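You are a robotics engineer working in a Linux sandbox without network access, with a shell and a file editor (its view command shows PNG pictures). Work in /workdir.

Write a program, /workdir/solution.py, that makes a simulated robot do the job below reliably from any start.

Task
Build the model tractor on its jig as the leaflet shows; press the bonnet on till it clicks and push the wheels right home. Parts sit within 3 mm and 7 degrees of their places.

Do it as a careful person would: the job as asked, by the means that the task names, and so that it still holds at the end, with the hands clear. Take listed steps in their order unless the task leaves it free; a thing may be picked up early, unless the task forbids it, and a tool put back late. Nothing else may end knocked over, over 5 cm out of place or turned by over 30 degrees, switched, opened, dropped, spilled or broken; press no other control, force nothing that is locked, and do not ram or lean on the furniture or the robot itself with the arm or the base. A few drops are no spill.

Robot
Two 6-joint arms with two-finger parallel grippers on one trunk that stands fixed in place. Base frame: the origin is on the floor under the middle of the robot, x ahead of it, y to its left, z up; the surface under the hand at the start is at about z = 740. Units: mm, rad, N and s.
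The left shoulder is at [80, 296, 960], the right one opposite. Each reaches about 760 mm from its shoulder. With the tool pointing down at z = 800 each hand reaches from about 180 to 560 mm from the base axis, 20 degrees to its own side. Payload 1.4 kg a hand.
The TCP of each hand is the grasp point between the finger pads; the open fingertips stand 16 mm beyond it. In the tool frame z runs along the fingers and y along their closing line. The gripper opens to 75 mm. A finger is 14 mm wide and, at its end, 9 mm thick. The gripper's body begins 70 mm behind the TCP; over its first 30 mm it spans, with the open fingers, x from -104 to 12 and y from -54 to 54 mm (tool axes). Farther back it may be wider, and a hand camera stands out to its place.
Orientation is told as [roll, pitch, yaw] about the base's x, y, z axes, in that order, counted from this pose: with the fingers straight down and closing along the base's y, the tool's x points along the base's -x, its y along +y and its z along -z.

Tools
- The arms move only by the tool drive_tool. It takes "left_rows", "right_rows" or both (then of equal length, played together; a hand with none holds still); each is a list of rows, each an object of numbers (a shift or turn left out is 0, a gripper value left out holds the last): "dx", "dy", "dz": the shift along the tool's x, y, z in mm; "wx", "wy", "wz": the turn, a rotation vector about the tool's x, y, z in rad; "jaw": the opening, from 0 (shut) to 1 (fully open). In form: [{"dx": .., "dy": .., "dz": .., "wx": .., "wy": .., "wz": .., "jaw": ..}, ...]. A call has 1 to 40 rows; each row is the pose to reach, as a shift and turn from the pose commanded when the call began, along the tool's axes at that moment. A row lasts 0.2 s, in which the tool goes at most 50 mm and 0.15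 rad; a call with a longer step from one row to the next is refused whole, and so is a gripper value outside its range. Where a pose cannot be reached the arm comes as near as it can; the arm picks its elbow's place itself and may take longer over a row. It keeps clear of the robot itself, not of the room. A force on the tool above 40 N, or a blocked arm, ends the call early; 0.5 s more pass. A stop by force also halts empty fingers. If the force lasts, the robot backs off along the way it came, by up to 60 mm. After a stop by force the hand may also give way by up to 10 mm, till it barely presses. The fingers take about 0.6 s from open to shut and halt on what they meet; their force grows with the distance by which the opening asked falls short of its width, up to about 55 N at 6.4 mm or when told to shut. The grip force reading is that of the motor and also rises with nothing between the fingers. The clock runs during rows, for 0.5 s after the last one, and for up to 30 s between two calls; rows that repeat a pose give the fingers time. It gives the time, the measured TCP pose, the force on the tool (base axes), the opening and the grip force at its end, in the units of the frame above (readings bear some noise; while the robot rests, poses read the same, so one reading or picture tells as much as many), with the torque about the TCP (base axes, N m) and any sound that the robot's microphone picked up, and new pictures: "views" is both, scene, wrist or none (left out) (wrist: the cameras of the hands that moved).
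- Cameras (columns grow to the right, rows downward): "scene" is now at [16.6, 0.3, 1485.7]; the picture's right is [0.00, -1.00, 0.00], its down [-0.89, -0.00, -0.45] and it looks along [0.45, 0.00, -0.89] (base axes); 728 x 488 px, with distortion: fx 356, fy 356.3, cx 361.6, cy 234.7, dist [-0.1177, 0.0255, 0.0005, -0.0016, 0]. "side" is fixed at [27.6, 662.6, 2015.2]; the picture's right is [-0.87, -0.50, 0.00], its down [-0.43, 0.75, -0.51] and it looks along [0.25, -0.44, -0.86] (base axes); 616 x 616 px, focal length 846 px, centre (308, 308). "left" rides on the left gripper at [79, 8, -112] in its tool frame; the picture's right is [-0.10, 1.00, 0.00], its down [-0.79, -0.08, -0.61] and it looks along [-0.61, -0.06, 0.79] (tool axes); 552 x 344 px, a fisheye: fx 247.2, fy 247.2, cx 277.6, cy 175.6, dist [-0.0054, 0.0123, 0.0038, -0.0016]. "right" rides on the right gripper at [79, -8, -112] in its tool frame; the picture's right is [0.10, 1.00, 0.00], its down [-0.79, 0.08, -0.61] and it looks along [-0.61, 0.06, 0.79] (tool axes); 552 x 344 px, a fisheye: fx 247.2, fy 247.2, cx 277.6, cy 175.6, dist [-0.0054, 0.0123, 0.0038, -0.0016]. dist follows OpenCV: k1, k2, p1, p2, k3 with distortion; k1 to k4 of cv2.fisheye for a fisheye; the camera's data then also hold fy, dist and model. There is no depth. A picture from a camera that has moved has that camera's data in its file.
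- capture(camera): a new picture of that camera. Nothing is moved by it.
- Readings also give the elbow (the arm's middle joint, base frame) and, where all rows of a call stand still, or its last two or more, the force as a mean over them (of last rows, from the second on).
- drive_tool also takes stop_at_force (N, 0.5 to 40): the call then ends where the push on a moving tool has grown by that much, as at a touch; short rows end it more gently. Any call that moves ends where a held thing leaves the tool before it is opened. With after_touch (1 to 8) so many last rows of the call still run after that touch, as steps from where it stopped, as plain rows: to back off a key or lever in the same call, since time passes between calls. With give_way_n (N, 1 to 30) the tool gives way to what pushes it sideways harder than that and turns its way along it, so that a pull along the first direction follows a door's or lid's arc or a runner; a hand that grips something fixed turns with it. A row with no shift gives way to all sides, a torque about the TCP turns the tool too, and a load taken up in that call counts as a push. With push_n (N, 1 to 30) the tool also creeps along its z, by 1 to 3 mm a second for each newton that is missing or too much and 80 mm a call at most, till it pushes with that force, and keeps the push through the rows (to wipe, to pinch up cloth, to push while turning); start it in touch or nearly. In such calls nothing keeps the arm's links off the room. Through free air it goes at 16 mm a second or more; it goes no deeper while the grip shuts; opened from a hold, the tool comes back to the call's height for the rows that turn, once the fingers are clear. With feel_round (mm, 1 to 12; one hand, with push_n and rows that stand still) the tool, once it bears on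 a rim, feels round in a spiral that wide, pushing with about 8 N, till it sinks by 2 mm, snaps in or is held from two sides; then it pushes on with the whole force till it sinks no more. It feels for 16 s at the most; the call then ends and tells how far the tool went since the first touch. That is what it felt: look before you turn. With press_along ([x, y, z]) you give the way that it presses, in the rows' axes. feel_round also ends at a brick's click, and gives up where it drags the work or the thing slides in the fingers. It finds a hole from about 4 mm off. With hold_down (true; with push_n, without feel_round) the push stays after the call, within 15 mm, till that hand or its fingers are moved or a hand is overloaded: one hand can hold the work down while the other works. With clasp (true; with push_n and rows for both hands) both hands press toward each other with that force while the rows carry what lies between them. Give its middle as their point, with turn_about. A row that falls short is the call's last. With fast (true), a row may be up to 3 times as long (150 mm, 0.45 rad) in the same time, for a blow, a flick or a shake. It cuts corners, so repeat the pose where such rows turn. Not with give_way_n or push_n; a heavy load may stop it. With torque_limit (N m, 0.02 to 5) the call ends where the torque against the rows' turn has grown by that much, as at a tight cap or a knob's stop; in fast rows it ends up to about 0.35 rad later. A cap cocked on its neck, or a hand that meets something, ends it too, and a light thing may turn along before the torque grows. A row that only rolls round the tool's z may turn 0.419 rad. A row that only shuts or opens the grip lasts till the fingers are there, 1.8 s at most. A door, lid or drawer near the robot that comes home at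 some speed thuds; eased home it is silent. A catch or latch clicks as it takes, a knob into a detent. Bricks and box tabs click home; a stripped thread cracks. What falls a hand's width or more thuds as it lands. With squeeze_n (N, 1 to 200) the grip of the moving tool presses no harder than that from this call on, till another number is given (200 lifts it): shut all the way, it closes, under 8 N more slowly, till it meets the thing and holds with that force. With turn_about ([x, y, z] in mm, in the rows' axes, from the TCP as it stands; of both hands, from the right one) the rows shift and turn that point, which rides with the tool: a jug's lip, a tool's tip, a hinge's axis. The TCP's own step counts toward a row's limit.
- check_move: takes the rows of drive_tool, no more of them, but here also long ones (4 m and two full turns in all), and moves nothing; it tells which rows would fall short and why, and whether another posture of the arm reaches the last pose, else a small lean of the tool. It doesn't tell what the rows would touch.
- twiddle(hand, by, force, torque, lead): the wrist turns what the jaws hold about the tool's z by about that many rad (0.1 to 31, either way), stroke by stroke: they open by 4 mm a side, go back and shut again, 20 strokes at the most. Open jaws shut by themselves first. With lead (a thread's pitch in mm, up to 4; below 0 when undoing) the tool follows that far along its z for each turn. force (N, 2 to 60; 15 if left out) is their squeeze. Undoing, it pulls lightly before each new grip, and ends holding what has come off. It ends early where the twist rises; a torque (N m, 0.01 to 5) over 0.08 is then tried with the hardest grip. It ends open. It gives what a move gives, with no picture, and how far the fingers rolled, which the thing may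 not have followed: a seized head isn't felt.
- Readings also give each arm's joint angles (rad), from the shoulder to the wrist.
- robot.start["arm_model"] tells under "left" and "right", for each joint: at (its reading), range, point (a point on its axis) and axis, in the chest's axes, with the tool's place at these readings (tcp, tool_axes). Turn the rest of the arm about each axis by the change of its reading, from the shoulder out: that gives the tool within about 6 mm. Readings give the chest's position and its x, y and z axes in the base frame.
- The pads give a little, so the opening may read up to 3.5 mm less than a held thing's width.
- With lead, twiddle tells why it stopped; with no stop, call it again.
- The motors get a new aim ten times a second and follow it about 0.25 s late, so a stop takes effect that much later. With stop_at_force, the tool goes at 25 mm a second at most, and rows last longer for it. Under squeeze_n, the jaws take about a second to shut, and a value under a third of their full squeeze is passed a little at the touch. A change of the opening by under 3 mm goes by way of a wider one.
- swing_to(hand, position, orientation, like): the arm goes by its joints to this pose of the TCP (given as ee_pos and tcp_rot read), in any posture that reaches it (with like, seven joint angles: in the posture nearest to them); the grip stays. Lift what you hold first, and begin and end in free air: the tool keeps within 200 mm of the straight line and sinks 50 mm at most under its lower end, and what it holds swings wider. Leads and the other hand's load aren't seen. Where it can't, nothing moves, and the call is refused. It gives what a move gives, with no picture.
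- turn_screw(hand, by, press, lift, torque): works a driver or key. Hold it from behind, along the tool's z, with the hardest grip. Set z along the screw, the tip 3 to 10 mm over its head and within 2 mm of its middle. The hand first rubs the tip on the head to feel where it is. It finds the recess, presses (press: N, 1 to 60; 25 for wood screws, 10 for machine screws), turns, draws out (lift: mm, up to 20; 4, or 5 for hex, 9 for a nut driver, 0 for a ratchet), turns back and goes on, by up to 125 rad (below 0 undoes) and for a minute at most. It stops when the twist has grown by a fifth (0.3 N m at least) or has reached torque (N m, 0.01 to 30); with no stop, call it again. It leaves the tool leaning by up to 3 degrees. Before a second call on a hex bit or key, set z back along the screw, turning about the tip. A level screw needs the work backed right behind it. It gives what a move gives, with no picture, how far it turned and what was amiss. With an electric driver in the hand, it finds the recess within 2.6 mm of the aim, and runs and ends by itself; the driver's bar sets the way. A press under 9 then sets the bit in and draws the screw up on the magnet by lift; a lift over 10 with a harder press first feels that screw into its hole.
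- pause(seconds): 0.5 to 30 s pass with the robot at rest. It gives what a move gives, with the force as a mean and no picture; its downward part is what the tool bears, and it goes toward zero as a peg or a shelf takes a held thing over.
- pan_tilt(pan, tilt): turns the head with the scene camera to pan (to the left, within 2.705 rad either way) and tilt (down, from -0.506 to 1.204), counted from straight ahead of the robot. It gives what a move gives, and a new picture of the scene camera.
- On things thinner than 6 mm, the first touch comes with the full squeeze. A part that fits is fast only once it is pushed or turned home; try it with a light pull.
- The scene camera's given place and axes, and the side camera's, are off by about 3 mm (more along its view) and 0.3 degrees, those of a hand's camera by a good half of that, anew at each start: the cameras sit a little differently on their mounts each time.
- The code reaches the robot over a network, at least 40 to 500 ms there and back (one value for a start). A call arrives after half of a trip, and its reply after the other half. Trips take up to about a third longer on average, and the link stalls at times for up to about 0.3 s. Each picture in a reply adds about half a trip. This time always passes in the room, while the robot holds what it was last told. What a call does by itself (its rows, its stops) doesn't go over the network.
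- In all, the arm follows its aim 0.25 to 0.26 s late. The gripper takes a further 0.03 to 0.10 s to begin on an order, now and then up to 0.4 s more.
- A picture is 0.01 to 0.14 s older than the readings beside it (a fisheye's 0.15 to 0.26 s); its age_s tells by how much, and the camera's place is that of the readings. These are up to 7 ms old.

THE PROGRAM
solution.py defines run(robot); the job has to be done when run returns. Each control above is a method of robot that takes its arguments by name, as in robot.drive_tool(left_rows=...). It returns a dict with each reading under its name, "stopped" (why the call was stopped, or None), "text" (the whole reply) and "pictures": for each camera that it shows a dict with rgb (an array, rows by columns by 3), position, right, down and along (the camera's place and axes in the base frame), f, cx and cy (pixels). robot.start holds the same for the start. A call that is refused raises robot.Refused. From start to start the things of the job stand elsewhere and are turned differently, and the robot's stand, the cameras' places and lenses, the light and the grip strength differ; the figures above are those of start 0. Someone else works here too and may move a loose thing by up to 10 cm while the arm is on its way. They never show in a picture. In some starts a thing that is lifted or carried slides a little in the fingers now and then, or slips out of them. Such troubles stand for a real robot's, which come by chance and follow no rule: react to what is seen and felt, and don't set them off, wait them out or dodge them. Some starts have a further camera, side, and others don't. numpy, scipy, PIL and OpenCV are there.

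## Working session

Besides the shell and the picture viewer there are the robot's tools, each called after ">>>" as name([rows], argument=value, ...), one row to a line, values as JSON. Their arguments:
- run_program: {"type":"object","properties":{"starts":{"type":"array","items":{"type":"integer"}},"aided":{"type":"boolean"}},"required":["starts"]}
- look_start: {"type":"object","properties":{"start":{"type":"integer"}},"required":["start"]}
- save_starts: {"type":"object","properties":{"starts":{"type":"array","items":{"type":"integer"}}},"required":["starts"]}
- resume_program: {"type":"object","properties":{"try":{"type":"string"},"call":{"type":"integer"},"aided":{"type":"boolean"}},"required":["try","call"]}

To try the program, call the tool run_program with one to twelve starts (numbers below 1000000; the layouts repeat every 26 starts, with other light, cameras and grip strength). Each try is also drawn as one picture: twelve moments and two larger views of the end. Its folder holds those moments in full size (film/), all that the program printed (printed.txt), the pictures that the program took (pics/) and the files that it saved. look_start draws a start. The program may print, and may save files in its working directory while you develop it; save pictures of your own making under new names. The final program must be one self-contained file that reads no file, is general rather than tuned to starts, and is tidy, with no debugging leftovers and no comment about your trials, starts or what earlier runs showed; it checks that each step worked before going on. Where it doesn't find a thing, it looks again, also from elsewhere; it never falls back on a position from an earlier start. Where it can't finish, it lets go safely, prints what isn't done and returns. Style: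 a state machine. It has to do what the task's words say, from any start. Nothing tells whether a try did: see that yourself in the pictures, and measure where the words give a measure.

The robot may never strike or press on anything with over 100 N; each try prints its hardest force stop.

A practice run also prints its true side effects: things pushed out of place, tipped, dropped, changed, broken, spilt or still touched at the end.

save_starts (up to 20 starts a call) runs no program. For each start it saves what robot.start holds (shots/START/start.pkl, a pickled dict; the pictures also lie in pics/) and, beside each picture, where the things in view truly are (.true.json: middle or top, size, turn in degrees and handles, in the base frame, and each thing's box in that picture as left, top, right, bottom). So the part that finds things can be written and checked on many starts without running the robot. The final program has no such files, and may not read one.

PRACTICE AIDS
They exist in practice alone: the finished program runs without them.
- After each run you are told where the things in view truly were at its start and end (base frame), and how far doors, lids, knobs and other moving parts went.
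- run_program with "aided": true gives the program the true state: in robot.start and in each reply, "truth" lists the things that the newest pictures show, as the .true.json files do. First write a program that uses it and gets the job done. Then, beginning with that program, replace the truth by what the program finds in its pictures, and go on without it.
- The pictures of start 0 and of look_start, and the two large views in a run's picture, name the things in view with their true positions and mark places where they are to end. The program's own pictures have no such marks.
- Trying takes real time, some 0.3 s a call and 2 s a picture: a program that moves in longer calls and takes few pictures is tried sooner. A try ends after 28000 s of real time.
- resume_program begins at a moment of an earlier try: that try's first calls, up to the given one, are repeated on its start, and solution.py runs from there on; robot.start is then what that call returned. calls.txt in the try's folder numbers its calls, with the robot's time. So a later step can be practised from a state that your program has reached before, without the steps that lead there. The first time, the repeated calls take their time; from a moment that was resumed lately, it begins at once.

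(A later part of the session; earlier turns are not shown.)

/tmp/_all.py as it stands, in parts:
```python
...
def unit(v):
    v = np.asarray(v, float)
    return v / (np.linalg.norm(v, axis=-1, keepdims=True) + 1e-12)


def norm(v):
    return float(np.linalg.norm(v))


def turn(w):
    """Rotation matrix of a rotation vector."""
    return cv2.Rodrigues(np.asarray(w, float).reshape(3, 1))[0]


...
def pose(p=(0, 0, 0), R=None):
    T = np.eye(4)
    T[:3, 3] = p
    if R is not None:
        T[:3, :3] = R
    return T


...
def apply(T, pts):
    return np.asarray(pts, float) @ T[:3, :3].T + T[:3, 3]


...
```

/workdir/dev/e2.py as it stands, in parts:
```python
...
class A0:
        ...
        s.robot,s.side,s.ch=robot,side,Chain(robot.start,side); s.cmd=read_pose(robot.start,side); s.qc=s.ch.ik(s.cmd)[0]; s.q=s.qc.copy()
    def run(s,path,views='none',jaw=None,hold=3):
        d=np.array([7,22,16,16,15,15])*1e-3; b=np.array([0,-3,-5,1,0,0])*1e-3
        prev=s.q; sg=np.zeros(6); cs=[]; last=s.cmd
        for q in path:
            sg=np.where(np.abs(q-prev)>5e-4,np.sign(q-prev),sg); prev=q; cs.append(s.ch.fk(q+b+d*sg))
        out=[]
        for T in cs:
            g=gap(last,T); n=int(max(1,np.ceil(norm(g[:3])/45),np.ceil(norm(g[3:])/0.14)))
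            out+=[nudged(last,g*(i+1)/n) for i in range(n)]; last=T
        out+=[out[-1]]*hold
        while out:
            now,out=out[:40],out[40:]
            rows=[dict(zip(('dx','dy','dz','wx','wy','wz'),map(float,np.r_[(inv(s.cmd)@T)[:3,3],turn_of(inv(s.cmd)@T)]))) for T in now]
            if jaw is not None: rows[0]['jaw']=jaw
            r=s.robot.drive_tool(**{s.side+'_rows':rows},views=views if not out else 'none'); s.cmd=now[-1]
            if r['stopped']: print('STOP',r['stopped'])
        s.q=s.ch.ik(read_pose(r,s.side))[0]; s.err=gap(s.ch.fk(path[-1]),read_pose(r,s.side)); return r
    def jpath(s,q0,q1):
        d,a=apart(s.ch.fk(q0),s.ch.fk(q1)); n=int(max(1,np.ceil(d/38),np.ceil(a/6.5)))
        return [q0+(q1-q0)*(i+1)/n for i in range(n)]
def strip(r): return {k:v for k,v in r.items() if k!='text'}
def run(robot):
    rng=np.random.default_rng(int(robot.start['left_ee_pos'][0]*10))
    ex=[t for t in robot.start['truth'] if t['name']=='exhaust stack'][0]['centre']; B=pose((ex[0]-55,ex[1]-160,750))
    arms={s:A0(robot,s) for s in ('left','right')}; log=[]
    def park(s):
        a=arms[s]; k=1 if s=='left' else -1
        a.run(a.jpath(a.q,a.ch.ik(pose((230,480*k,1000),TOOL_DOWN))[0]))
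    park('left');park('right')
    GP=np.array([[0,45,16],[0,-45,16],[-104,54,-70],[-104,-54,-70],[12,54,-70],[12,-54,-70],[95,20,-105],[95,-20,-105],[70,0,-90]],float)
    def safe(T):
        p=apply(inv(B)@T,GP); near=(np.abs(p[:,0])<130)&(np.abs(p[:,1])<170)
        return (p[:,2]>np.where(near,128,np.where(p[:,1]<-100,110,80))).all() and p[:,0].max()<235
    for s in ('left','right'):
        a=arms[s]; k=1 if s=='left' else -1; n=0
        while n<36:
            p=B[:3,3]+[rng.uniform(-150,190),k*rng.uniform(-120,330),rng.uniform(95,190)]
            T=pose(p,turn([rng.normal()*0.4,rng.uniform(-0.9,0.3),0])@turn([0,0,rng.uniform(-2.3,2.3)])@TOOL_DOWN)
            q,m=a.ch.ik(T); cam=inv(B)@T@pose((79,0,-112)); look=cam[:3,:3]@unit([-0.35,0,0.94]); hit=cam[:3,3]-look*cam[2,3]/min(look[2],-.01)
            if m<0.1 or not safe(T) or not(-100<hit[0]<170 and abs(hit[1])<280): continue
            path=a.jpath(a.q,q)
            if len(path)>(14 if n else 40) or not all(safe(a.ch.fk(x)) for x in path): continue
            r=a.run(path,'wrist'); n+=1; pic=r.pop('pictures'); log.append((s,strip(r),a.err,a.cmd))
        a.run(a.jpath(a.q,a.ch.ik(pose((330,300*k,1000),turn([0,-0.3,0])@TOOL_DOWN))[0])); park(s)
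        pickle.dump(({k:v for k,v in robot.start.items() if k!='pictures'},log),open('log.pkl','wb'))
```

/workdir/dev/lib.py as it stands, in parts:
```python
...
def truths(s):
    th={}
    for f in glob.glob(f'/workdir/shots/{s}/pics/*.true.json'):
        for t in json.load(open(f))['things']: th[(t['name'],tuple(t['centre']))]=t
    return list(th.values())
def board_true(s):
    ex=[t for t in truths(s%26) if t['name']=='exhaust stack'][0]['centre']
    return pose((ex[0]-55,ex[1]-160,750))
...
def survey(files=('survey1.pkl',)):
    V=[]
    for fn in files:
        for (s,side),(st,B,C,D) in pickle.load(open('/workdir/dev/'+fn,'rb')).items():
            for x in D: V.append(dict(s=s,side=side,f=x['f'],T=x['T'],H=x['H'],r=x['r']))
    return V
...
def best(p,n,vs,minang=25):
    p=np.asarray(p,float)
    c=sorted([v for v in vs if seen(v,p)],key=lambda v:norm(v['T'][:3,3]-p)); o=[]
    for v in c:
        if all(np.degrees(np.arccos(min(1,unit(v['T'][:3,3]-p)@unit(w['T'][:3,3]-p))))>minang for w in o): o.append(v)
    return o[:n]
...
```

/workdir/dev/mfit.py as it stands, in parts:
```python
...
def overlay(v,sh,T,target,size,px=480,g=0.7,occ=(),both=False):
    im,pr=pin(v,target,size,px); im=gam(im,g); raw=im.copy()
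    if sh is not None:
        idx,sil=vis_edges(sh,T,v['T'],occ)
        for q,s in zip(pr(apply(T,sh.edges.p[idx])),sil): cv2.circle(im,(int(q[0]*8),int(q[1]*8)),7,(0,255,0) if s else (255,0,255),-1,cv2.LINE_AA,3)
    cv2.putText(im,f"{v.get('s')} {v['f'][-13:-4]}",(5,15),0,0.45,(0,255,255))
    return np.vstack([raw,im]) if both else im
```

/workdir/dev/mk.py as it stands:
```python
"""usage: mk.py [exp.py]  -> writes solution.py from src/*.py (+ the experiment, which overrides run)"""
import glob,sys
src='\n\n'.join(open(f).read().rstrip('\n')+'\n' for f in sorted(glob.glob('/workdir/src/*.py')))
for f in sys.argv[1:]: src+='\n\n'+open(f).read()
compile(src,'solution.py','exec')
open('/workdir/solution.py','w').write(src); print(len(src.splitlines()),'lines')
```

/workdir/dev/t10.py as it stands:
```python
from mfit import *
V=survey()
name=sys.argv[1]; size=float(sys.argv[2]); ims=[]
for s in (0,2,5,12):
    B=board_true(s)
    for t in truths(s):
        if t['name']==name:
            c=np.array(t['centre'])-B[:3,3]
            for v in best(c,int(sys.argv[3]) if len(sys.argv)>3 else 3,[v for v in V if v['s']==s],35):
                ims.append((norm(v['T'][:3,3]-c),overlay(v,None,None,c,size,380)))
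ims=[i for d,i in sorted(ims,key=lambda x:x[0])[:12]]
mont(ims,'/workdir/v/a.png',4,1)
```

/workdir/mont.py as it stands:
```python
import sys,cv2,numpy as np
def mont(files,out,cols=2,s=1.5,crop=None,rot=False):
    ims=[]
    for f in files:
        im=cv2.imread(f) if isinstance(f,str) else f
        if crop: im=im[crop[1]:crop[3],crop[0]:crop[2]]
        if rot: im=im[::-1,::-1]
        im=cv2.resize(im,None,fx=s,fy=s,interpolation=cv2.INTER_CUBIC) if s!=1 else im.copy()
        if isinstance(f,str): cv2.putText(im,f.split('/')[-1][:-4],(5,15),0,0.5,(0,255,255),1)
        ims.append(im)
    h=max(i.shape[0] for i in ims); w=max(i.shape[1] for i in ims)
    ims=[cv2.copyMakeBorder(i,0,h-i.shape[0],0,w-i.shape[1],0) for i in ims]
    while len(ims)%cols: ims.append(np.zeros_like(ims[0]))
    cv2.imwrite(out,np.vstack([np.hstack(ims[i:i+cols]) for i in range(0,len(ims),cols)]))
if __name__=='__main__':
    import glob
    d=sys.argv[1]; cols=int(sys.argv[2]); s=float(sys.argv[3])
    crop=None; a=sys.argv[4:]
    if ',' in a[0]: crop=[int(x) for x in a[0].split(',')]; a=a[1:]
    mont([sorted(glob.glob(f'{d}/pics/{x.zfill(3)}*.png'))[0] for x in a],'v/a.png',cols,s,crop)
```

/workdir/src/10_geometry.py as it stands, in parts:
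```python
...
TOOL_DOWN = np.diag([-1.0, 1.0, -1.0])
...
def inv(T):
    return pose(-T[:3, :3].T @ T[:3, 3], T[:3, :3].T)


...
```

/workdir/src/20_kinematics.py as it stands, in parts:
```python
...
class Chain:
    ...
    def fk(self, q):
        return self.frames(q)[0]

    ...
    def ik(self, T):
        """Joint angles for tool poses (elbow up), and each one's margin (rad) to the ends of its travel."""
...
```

View /workdir/v/a.png

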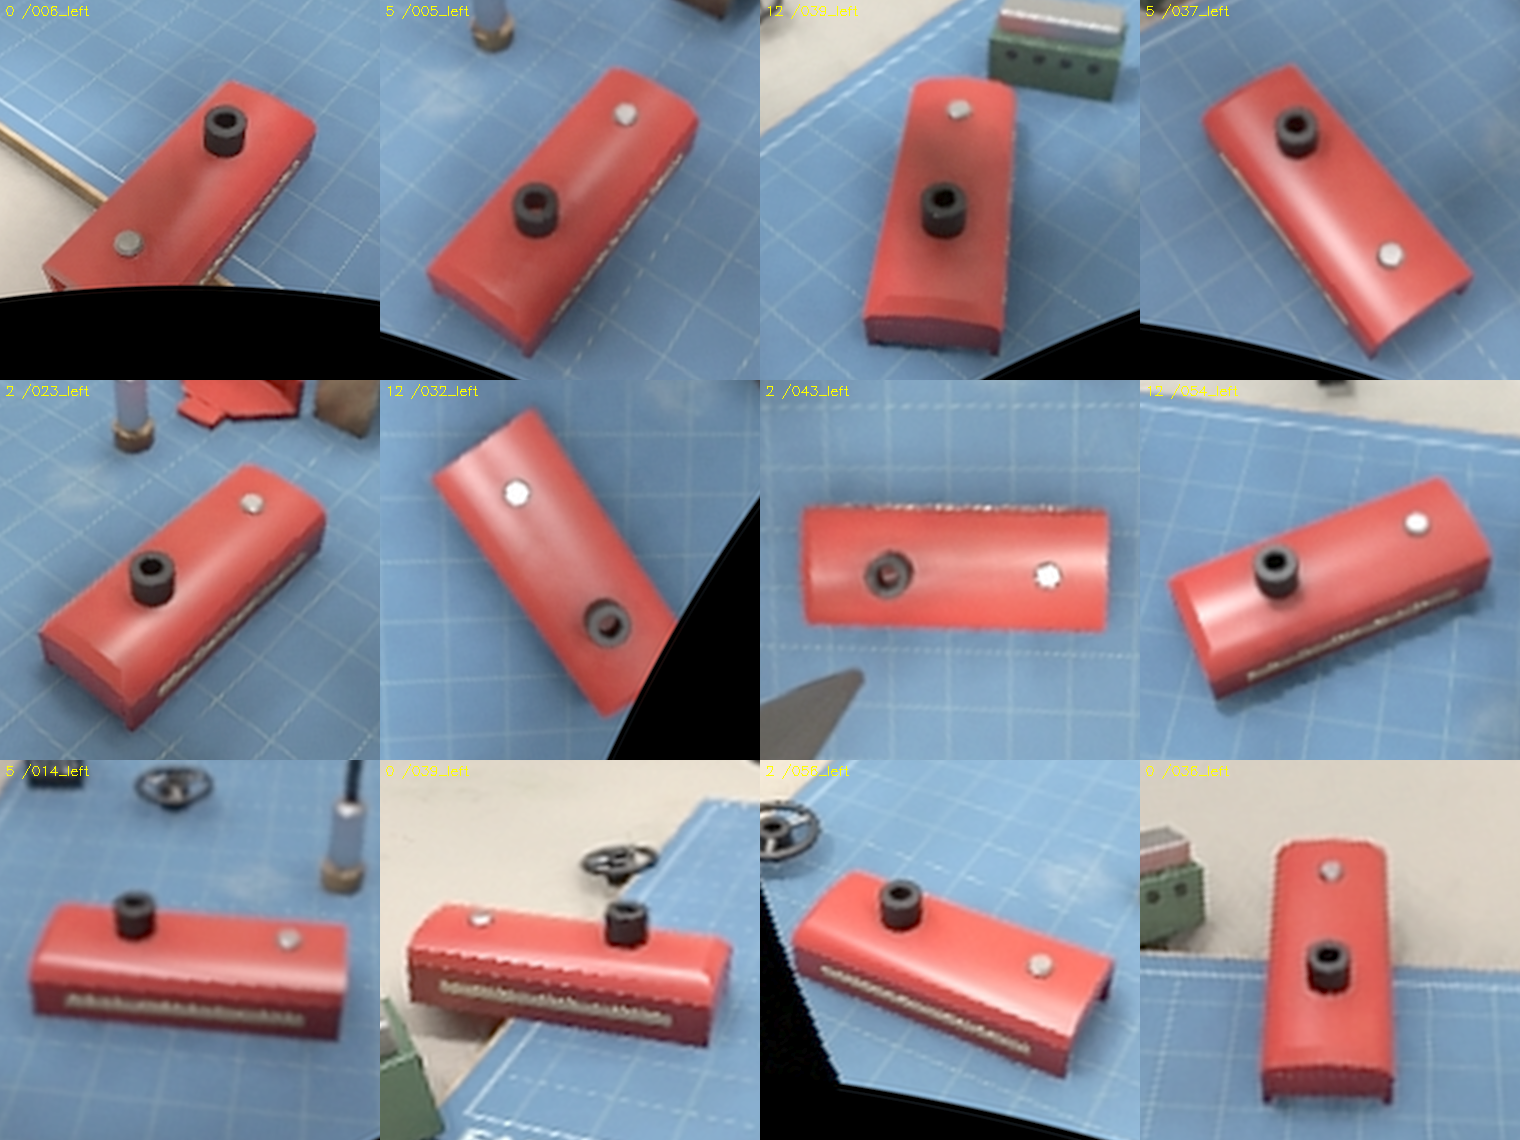

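```bash
cd /workdir/dev && python3 t10.py mudguard 85 3 && cp ../v/a.png ../v/b.png && python3 t10.py "tractor seat" 60 4
```

```text
(no output)
```

View /workdir/v/b.png

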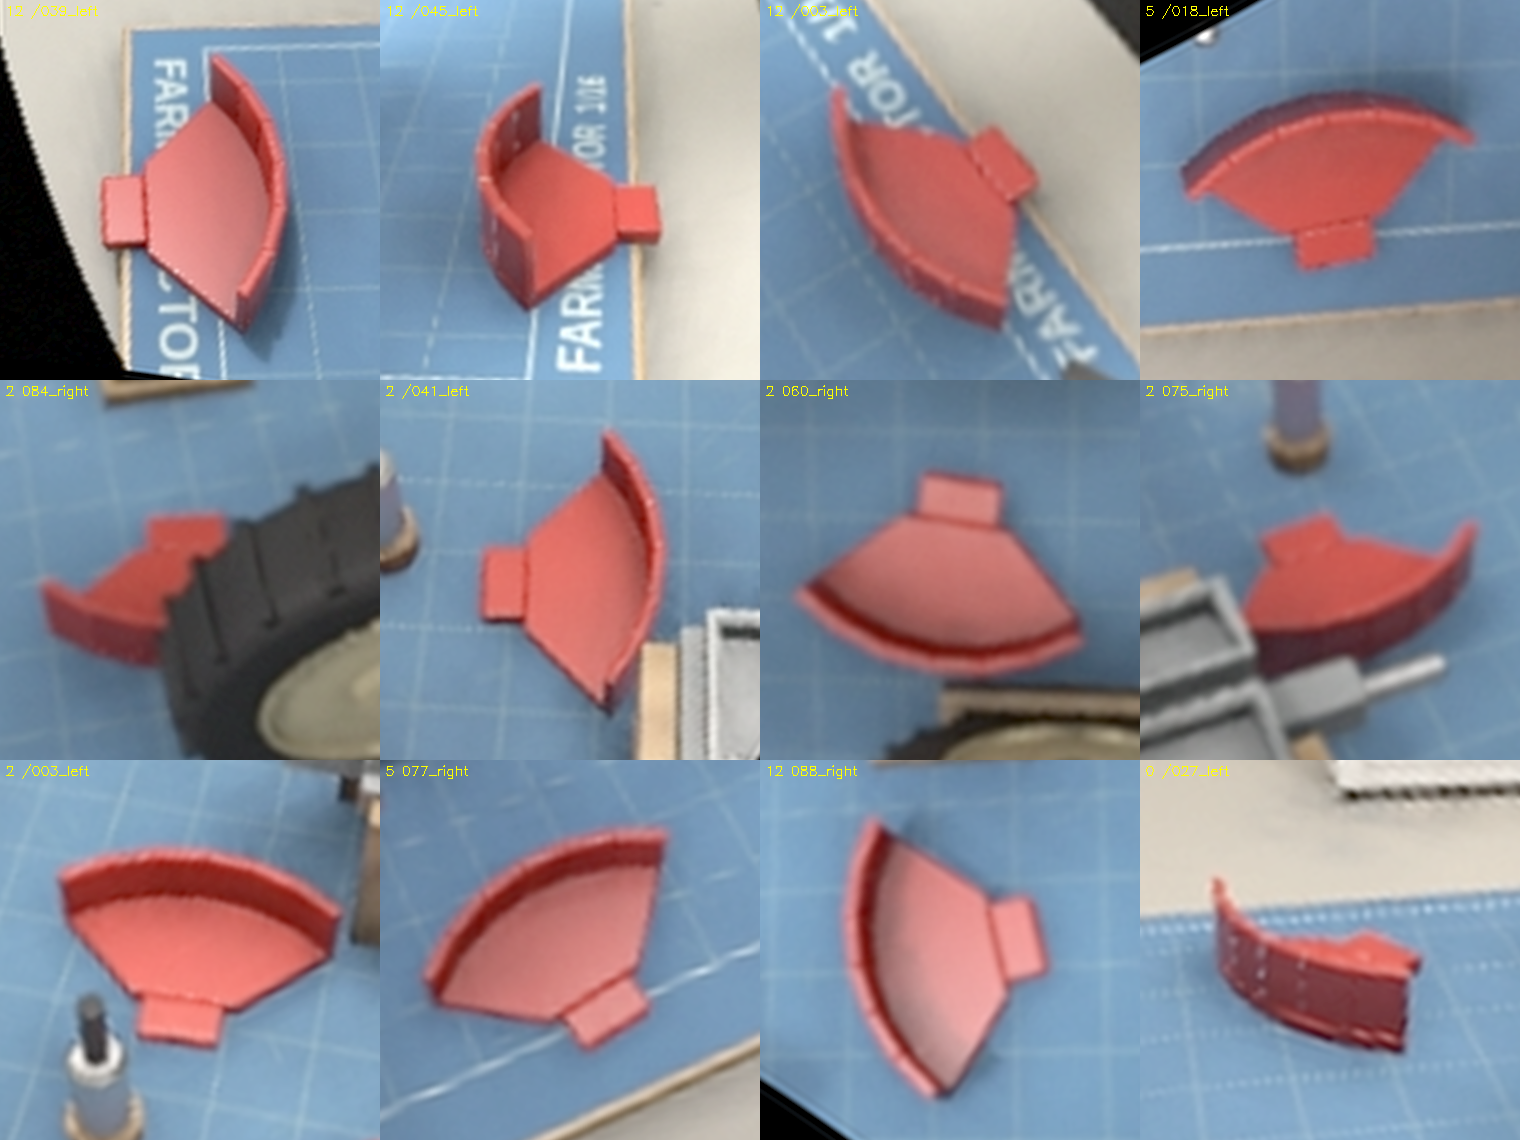

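View /workdir/v/a.png

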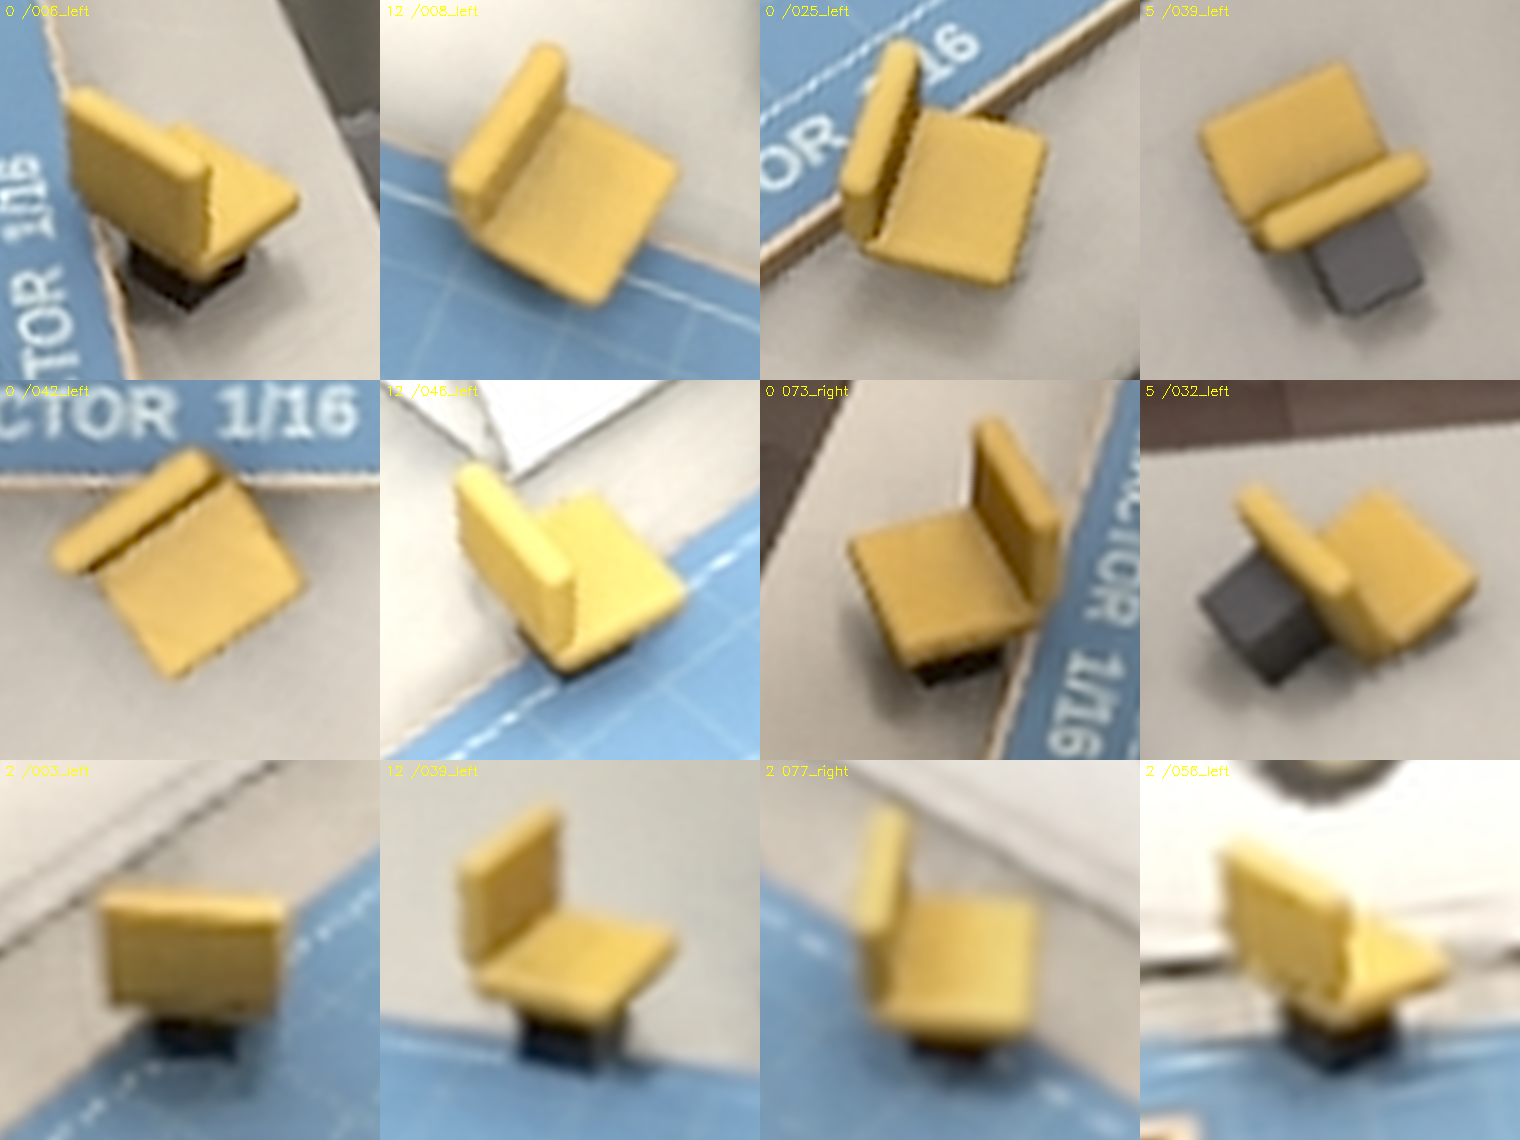

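```bash
cd /workdir/dev && cat > t11.py <<'E'
from mfit import *
V=survey()
def row(name,size,n=5,per=3,px=300,pos=None):
    ims=[]
    for s in (0,2,5,12):
        B=board_true(s)
        for c in ([np.array(t['centre'])-B[:3,3] for t in truths(s) if t['name']==name] if pos is None else pos):
            for v in best(c,per,[v for v in V if v['s']==s],35):
                ims.append((norm(v['T'][:3,3]-c),v,c))
    return [overlay(v,None,None,c,size,px) for d,v,c in sorted(ims,key=lambda x:x[0])[:n]]
if __name__=='__main__':
  mont(row('engine block',70)+row('radiator',60)+row('steering wheel',50)+row('exhaust stack',75),'/workdir/v/a.png',5,1)
  mont(row('big rear wheel',120,10)+row('small front wheel',75)+row('',70,pos=[np.array([147,110,5.]),np.array([147,5,5.])]),'/workdir/v/b.png',5,1)
E
python3 t11.py
```

```text
(no output)
```

View /workdir/v/a.png

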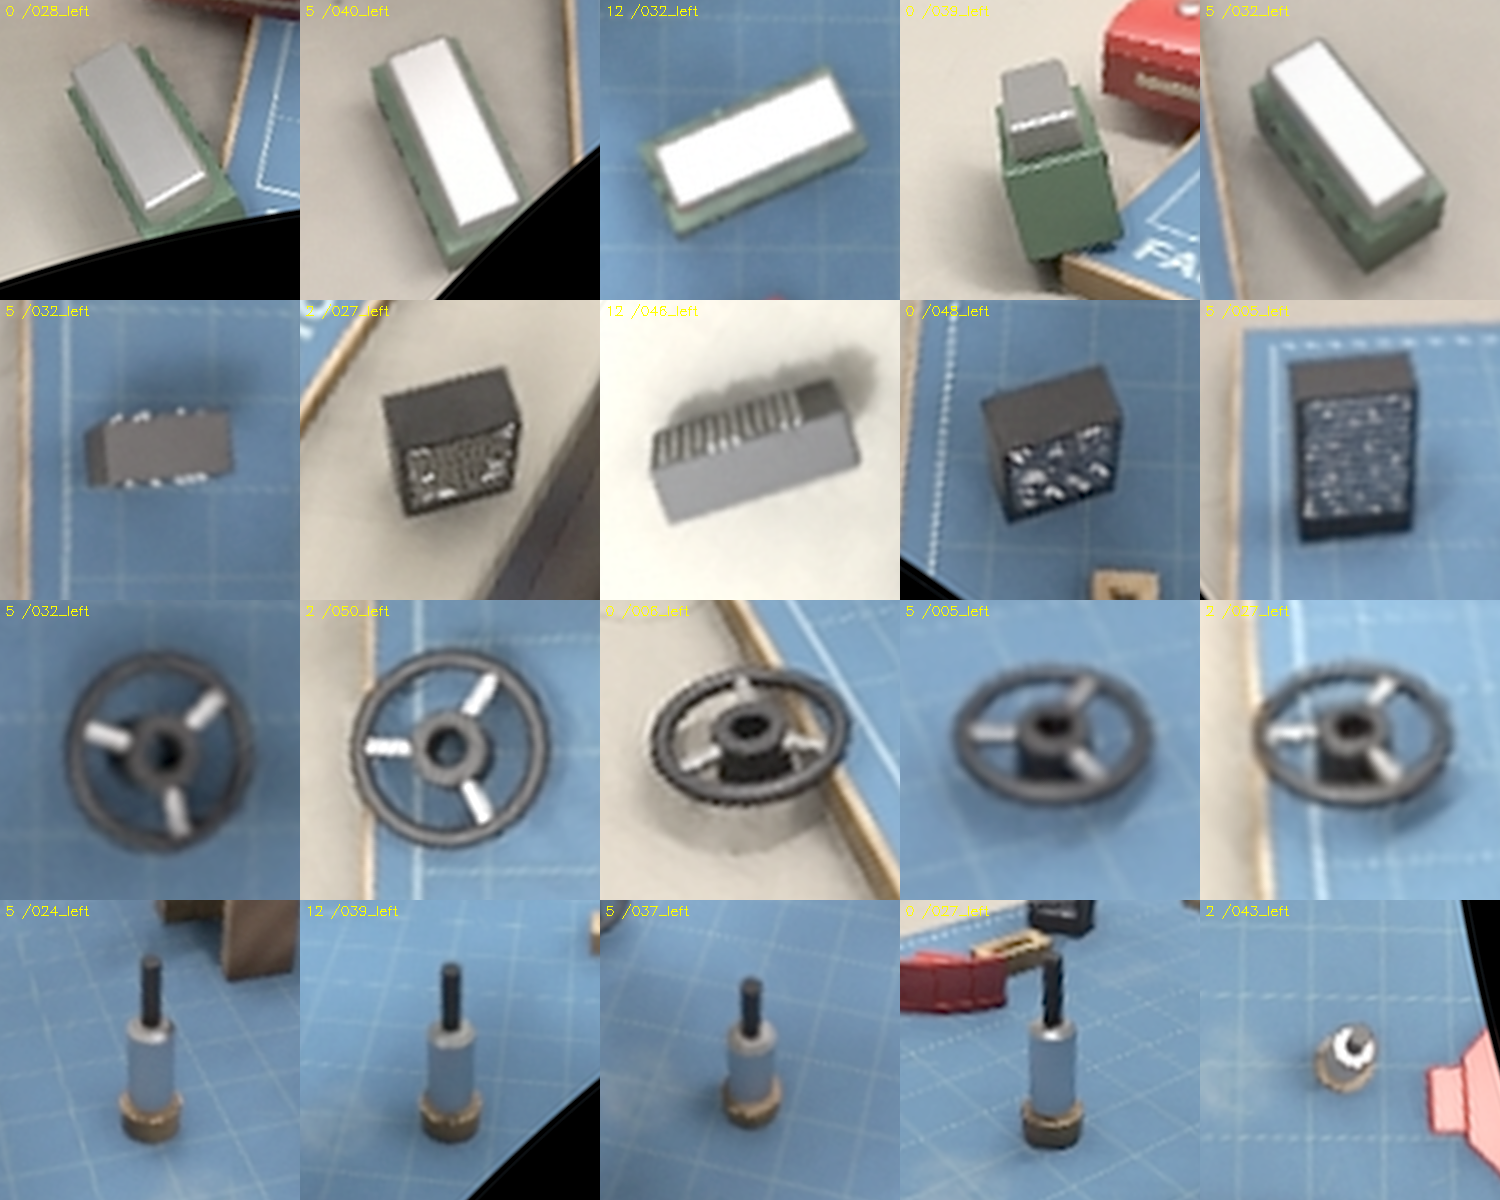

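View /workdir/v/b.png

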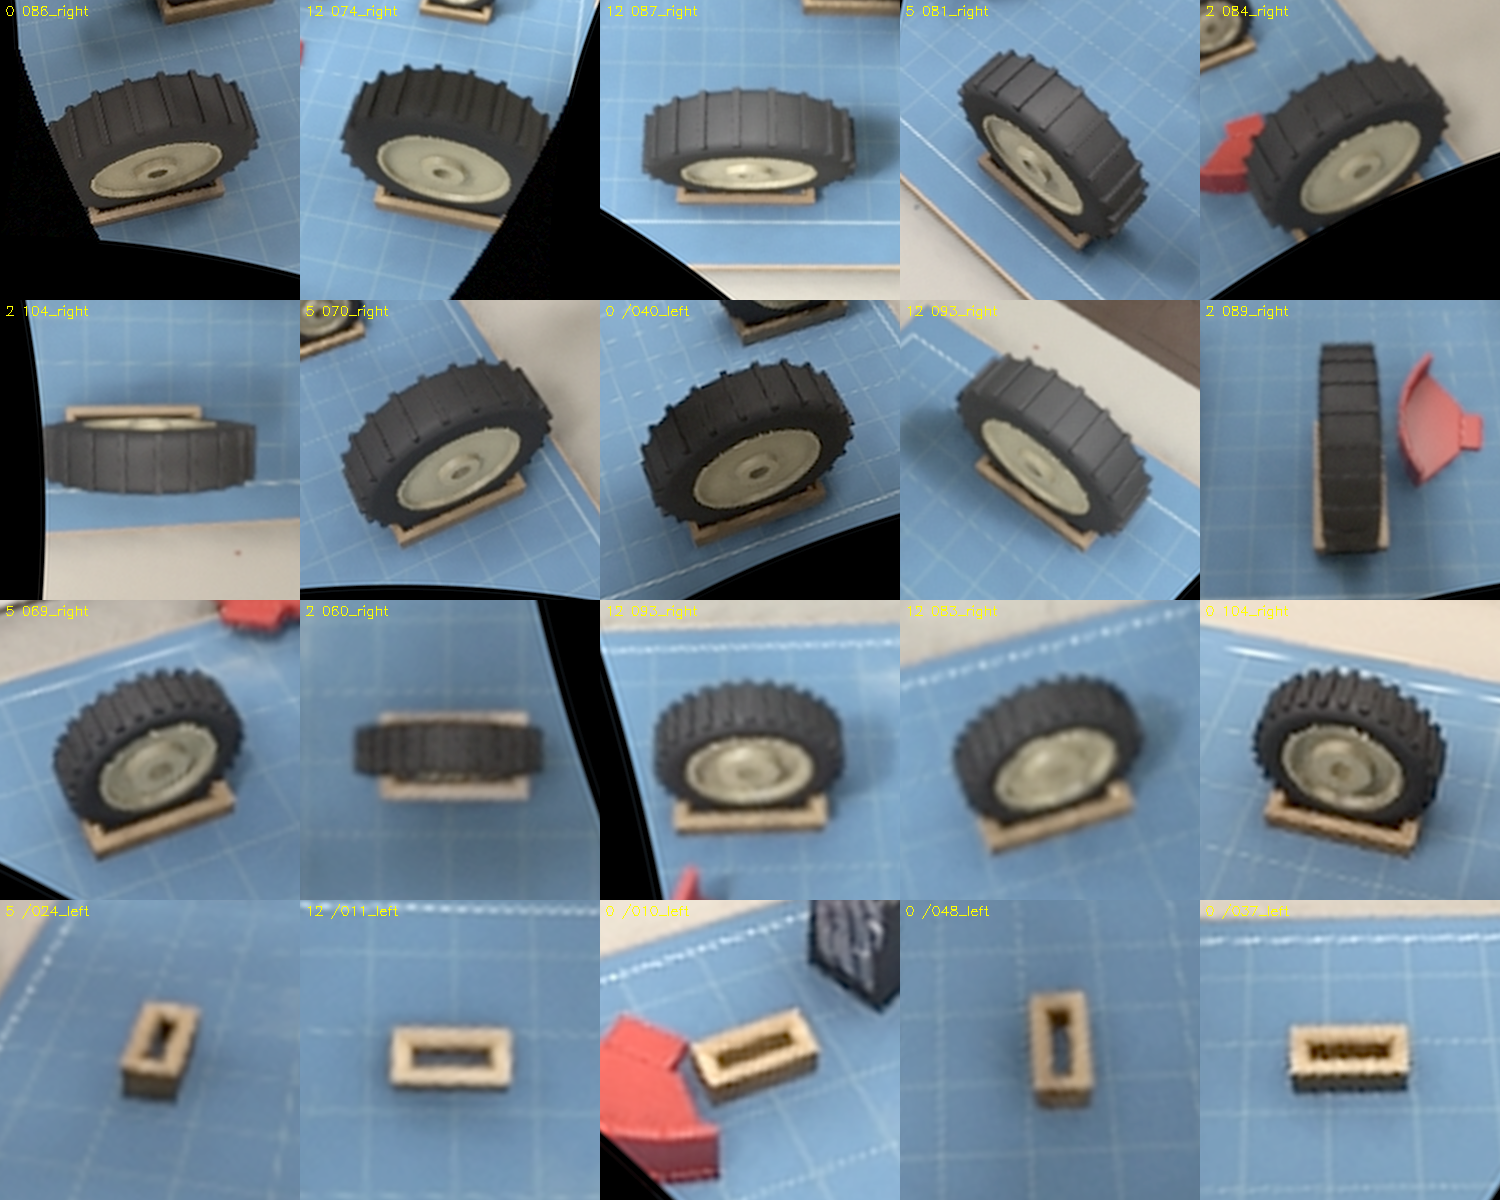

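```bash
cd /workdir && python3 - <<'E'
import sys; sys.path.insert(0,'dev')
from lib import *
mont([f'shots/{s}/pics/000_scene.png' for s in range(1,37,3)],'v/a.png',4,0.53)
fs=sorted(glob.glob('runs/007_start2/pics/*left.png'))
mont([fs[5],fs[12],'shots/0/pics/000_side.png' ,'shots/3/pics/000_scene.png'],'v/b.png',2,1.0)
E
ls shots/0/pics
```

```text
000_left.json
000_left.png
000_left.true.json
000_right.json
000_right.png
000_right.true.json
000_scene.json
000_scene.png
000_scene.true.json
000_side.json
000_side.png
000_side.true.json
```

View /workdir/v/a.png

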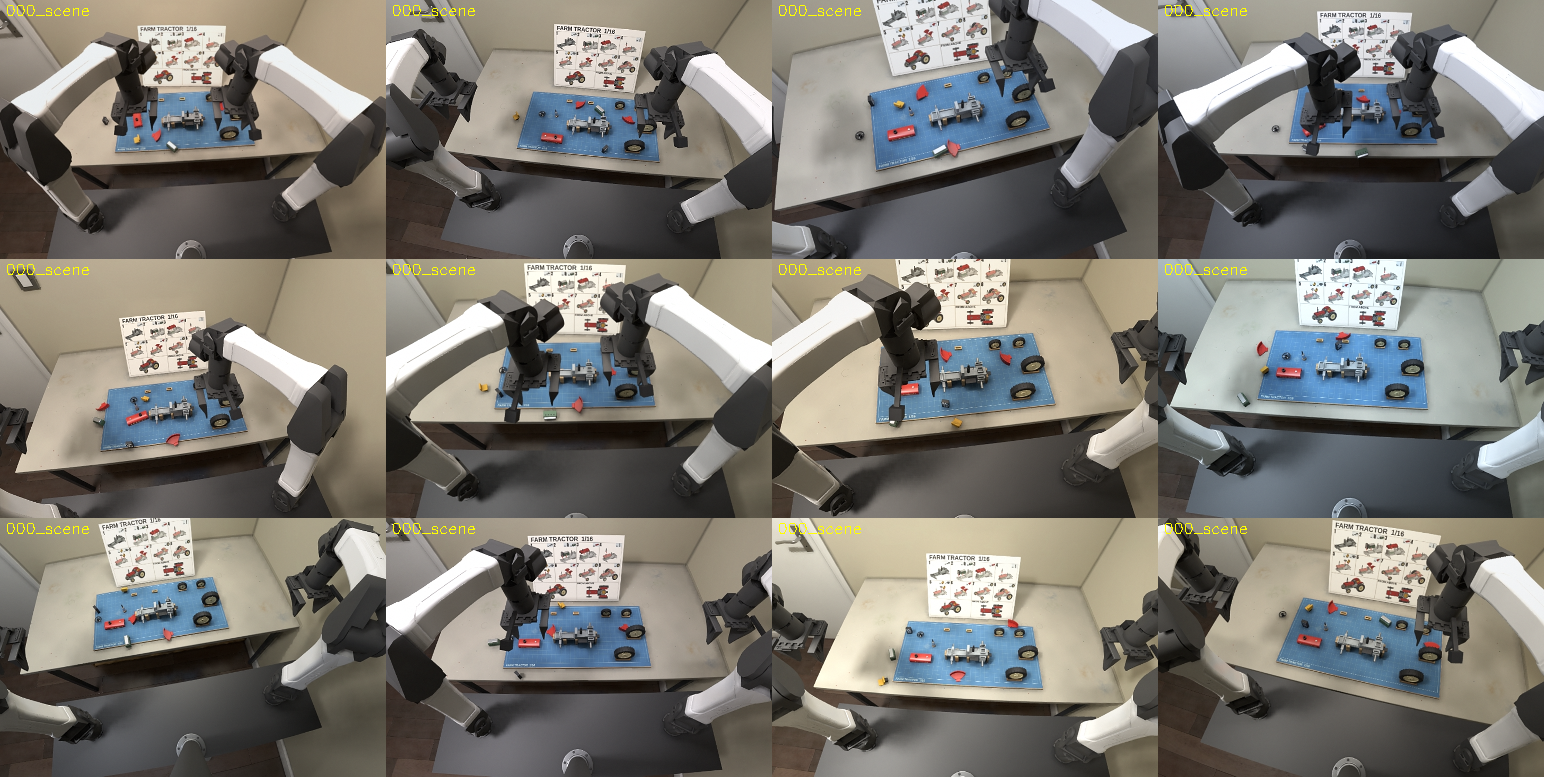

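View /workdir/v/b.png

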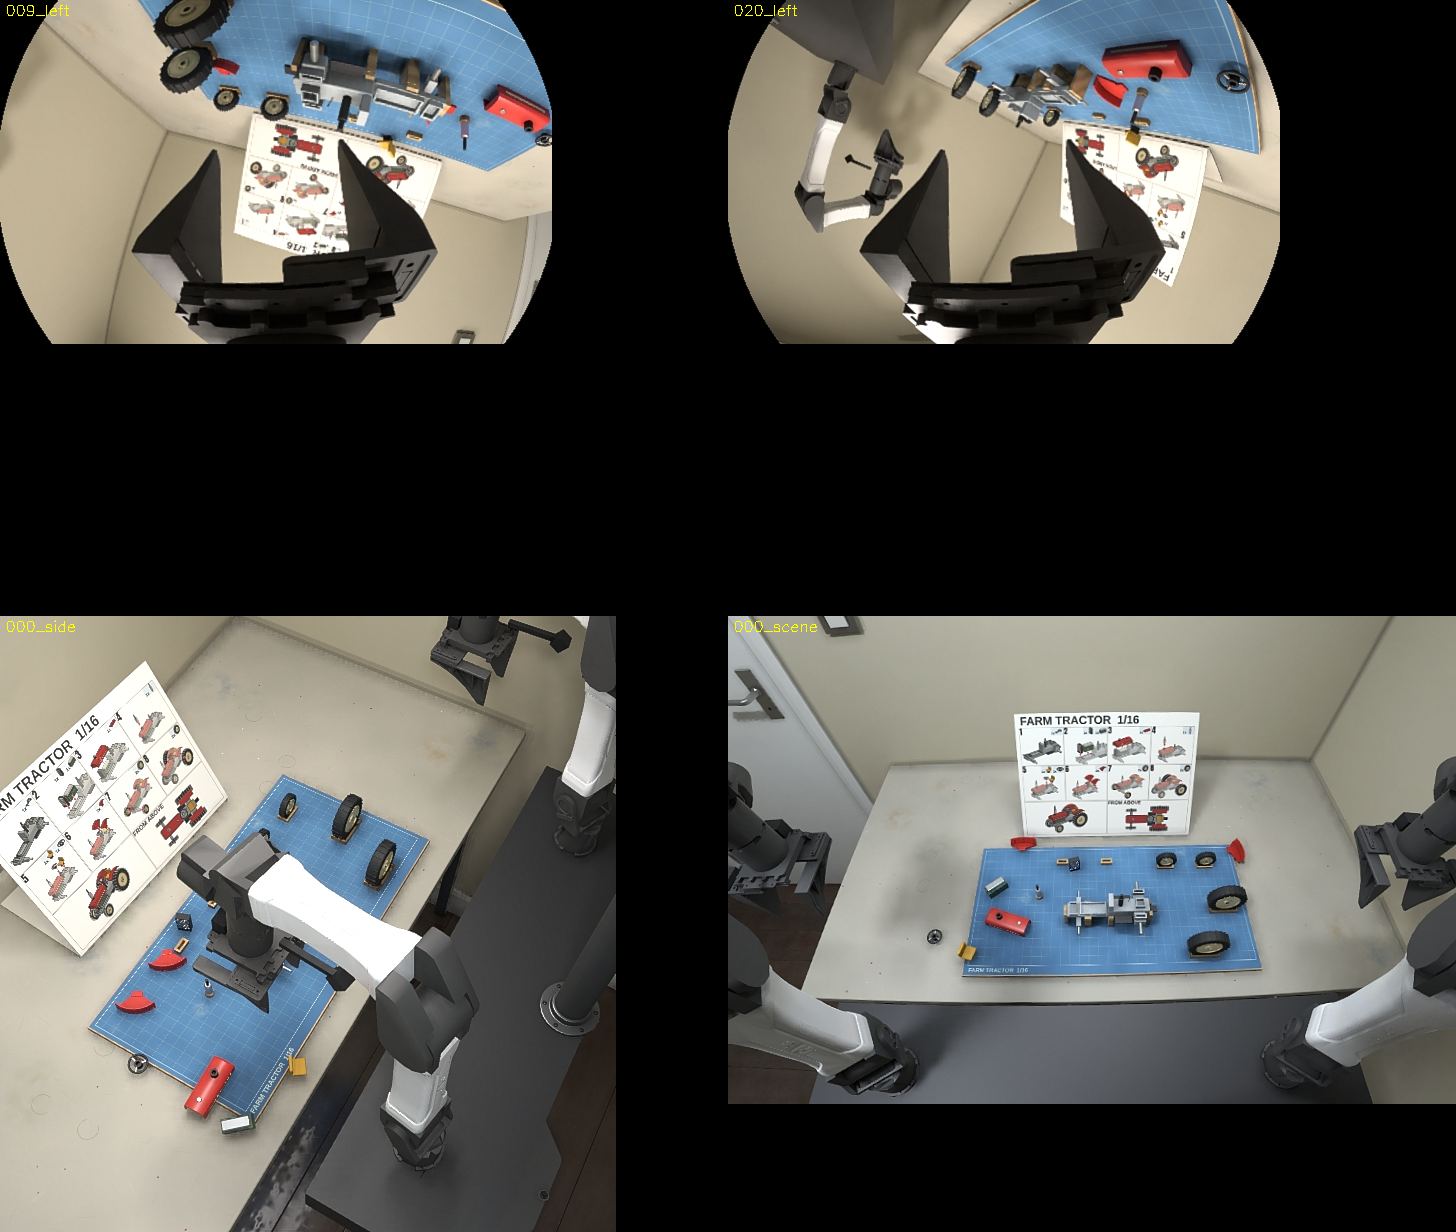

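```bash
cd /workdir/dev && python3 - <<'E'
s=open('e2.py').read()
open('a0.py','w').write(s[:s.index('def run(robot)')].replace("views='none',jaw=None,hold=3)","views='none',jaw=None,hold=3,**kw)").replace("else 'none');","else 'none',**kw);"))
E
cat > e3.py <<'E'
def run(robot):
    rng=np.random.default_rng(int(robot.start['left_ee_pos'][0]*10))
    ex=[t for t in robot.start['truth'] if t['name']=='exhaust stack'][0]['centre']; B=pose((ex[0]-55,ex[1]-160,750))
    arms={s:A0(robot,s) for s in ('left','right')}; log=[]
    def park(s):
        a=arms[s]; k=1 if s=='left' else -1
        a.run(a.jpath(a.q,a.ch.ik(pose((230,480*k,1000),TOOL_DOWN))[0]))
    def dump(): pickle.dump(({k:v for k,v in robot.start.items() if k!='pictures'},log),open('log.pkl','wb'))
    park('left');park('right')
    def cloud(lo,hi,n=3): return np.stack(np.meshgrid(*[np.linspace(a,b,n) for a,b in zip(lo,hi)]),-1).reshape(-1,3)
    GP=np.vstack([[[0,45,16],[0,-45,16],[0,0,16],[-20,50,-20],[-20,-50,-20]],cloud((-104,-60,-100),(12,60,-55),4),cloud((-80,-40,-240),(-10,40,-110)),cloud((60,-20,-130),(100,20,-95),2),[[30,0,-120]]])
    def safe(T):
        p=apply(inv(B)@T,GP); near=(np.abs(p[:,0])<130)&(np.abs(p[:,1])<170)
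        return (p[:,2]>np.where(near,128,np.where(p[:,1]<-100,110,80))).all() and p[:,0].max()<235
    def sep(Ta,Tb): return np.linalg.norm(apply(Ta,GP)[:,None]-apply(Tb,GP),axis=-1).min()
    if B[1,3]>20:
        a=arms['left']
        for p,R in (((-60,110),turn([0,0,0])@TOOL_DOWN),((70,70),turn([0,-0.3,0])@turn([0,0,1.2])@TOOL_DOWN)):
            P=lambda z,d=(0,0):a.ch.ik(pose(B[:3,3]+[p[0]+d[0],p[1]+d[1],z],R))[0]
            a.run(a.jpath(a.q,P(160)),jaw=0); r=a.run(a.jpath(a.q,P(45)),'wrist'); r.pop('pictures'); log.append(('left',strip(r),a.err,a.cmd))
            for z in list(range(39,-50,-6))+list(range(-39,46,12)):
                q=a.q; a.q=P(z+(1 if z<=getattr(a,'z',99) else -1)); a.z=z
                r=a.run([P(z)],'wrist'); r.pop('pictures'); log.append(('left',strip(r),a.err,a.cmd))
                print(z,np.round(r['left_ee_pos']-B[:3,3],1),r['left_force'],r.get('left_mean force'))
                if r['stopped']: break
            a.run(a.jpath(a.q,P(160))); a.z=99; dump()
        return
    n=0; CAM=unit([-0.61,0,0.79])
    while n<30:
        o,w=('right','left') if n%3 else ('left','right'); A,O=arms[w],arms[o]
        k=1 if w=='left' else -1
        Tw=pose(B[:3,3]+[rng.uniform(-120,60),k*rng.uniform(-40,120),rng.uniform(145,200)],turn([rng.normal()*0.6-0.3*k,rng.uniform(-0.9,0.3),0])@turn([0,0,rng.uniform(-2.5,2.5)])@TOOL_DOWN)
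        qw,m=A.ch.ik(Tw)
        if m<0.1 or not safe(Tw) or (Tw[:3,:3]@unit([-0.3,0,0.95]))[2]>-0.6: continue
        tgt=apply(Tw,[-20,0,-30] if n%5 else [40,0,-100])
        for i in range(60):
            R=turn([rng.normal()*0.5+0.4*k,rng.uniform(-0.9,0.3),0])@turn([0,0,rng.uniform(-2.5,2.5)])@TOOL_DOWN
            a=rng.uniform(-0.6,-0.25); b=rng.uniform(-0.75,0.75); d=R@np.array([np.sin(a)*np.cos(b),np.sin(b),np.cos(a)*np.cos(b)])
            To=pose(tgt-d*rng.uniform(140,220)-R@[79,0,-112],R); qo,m=O.ch.ik(To)
            if m>0.1 and safe(To) and sep(Tw,To)>45 and (R@unit([-0.3,0,0.95]))[2]<-0.6 and d@Tw[:3,2]<0.45: break
        else: continue
        pw=A.jpath(A.q,qw); po=O.jpath(O.q,qo)
        if n and len(pw)+len(po)>45: continue
        ok=lambda path,a,T:all(safe(a.ch.fk(x)) and sep(a.ch.fk(x),T)>38 for x in path)
        if ok(pw,A,O.ch.fk(O.q)) and ok(po,O,Tw): A.run(pw,jaw=[1,0.3][n%2]); O.run(po)
        elif ok(po,O,A.ch.fk(A.q)) and ok(pw,A,To): O.run(po); A.run(pw,jaw=[1,0.3][n%2])
        else: continue
        r=robot.drive_tool(left_rows=[{}],right_rows=[{}],views='wrist'); r.pop('pictures'); log.append((w,strip(r))); n+=1; dump()
E
cd .. && python3 dev/mk.py dev/a0.py dev/e3.py
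```

```text
565 lines
```

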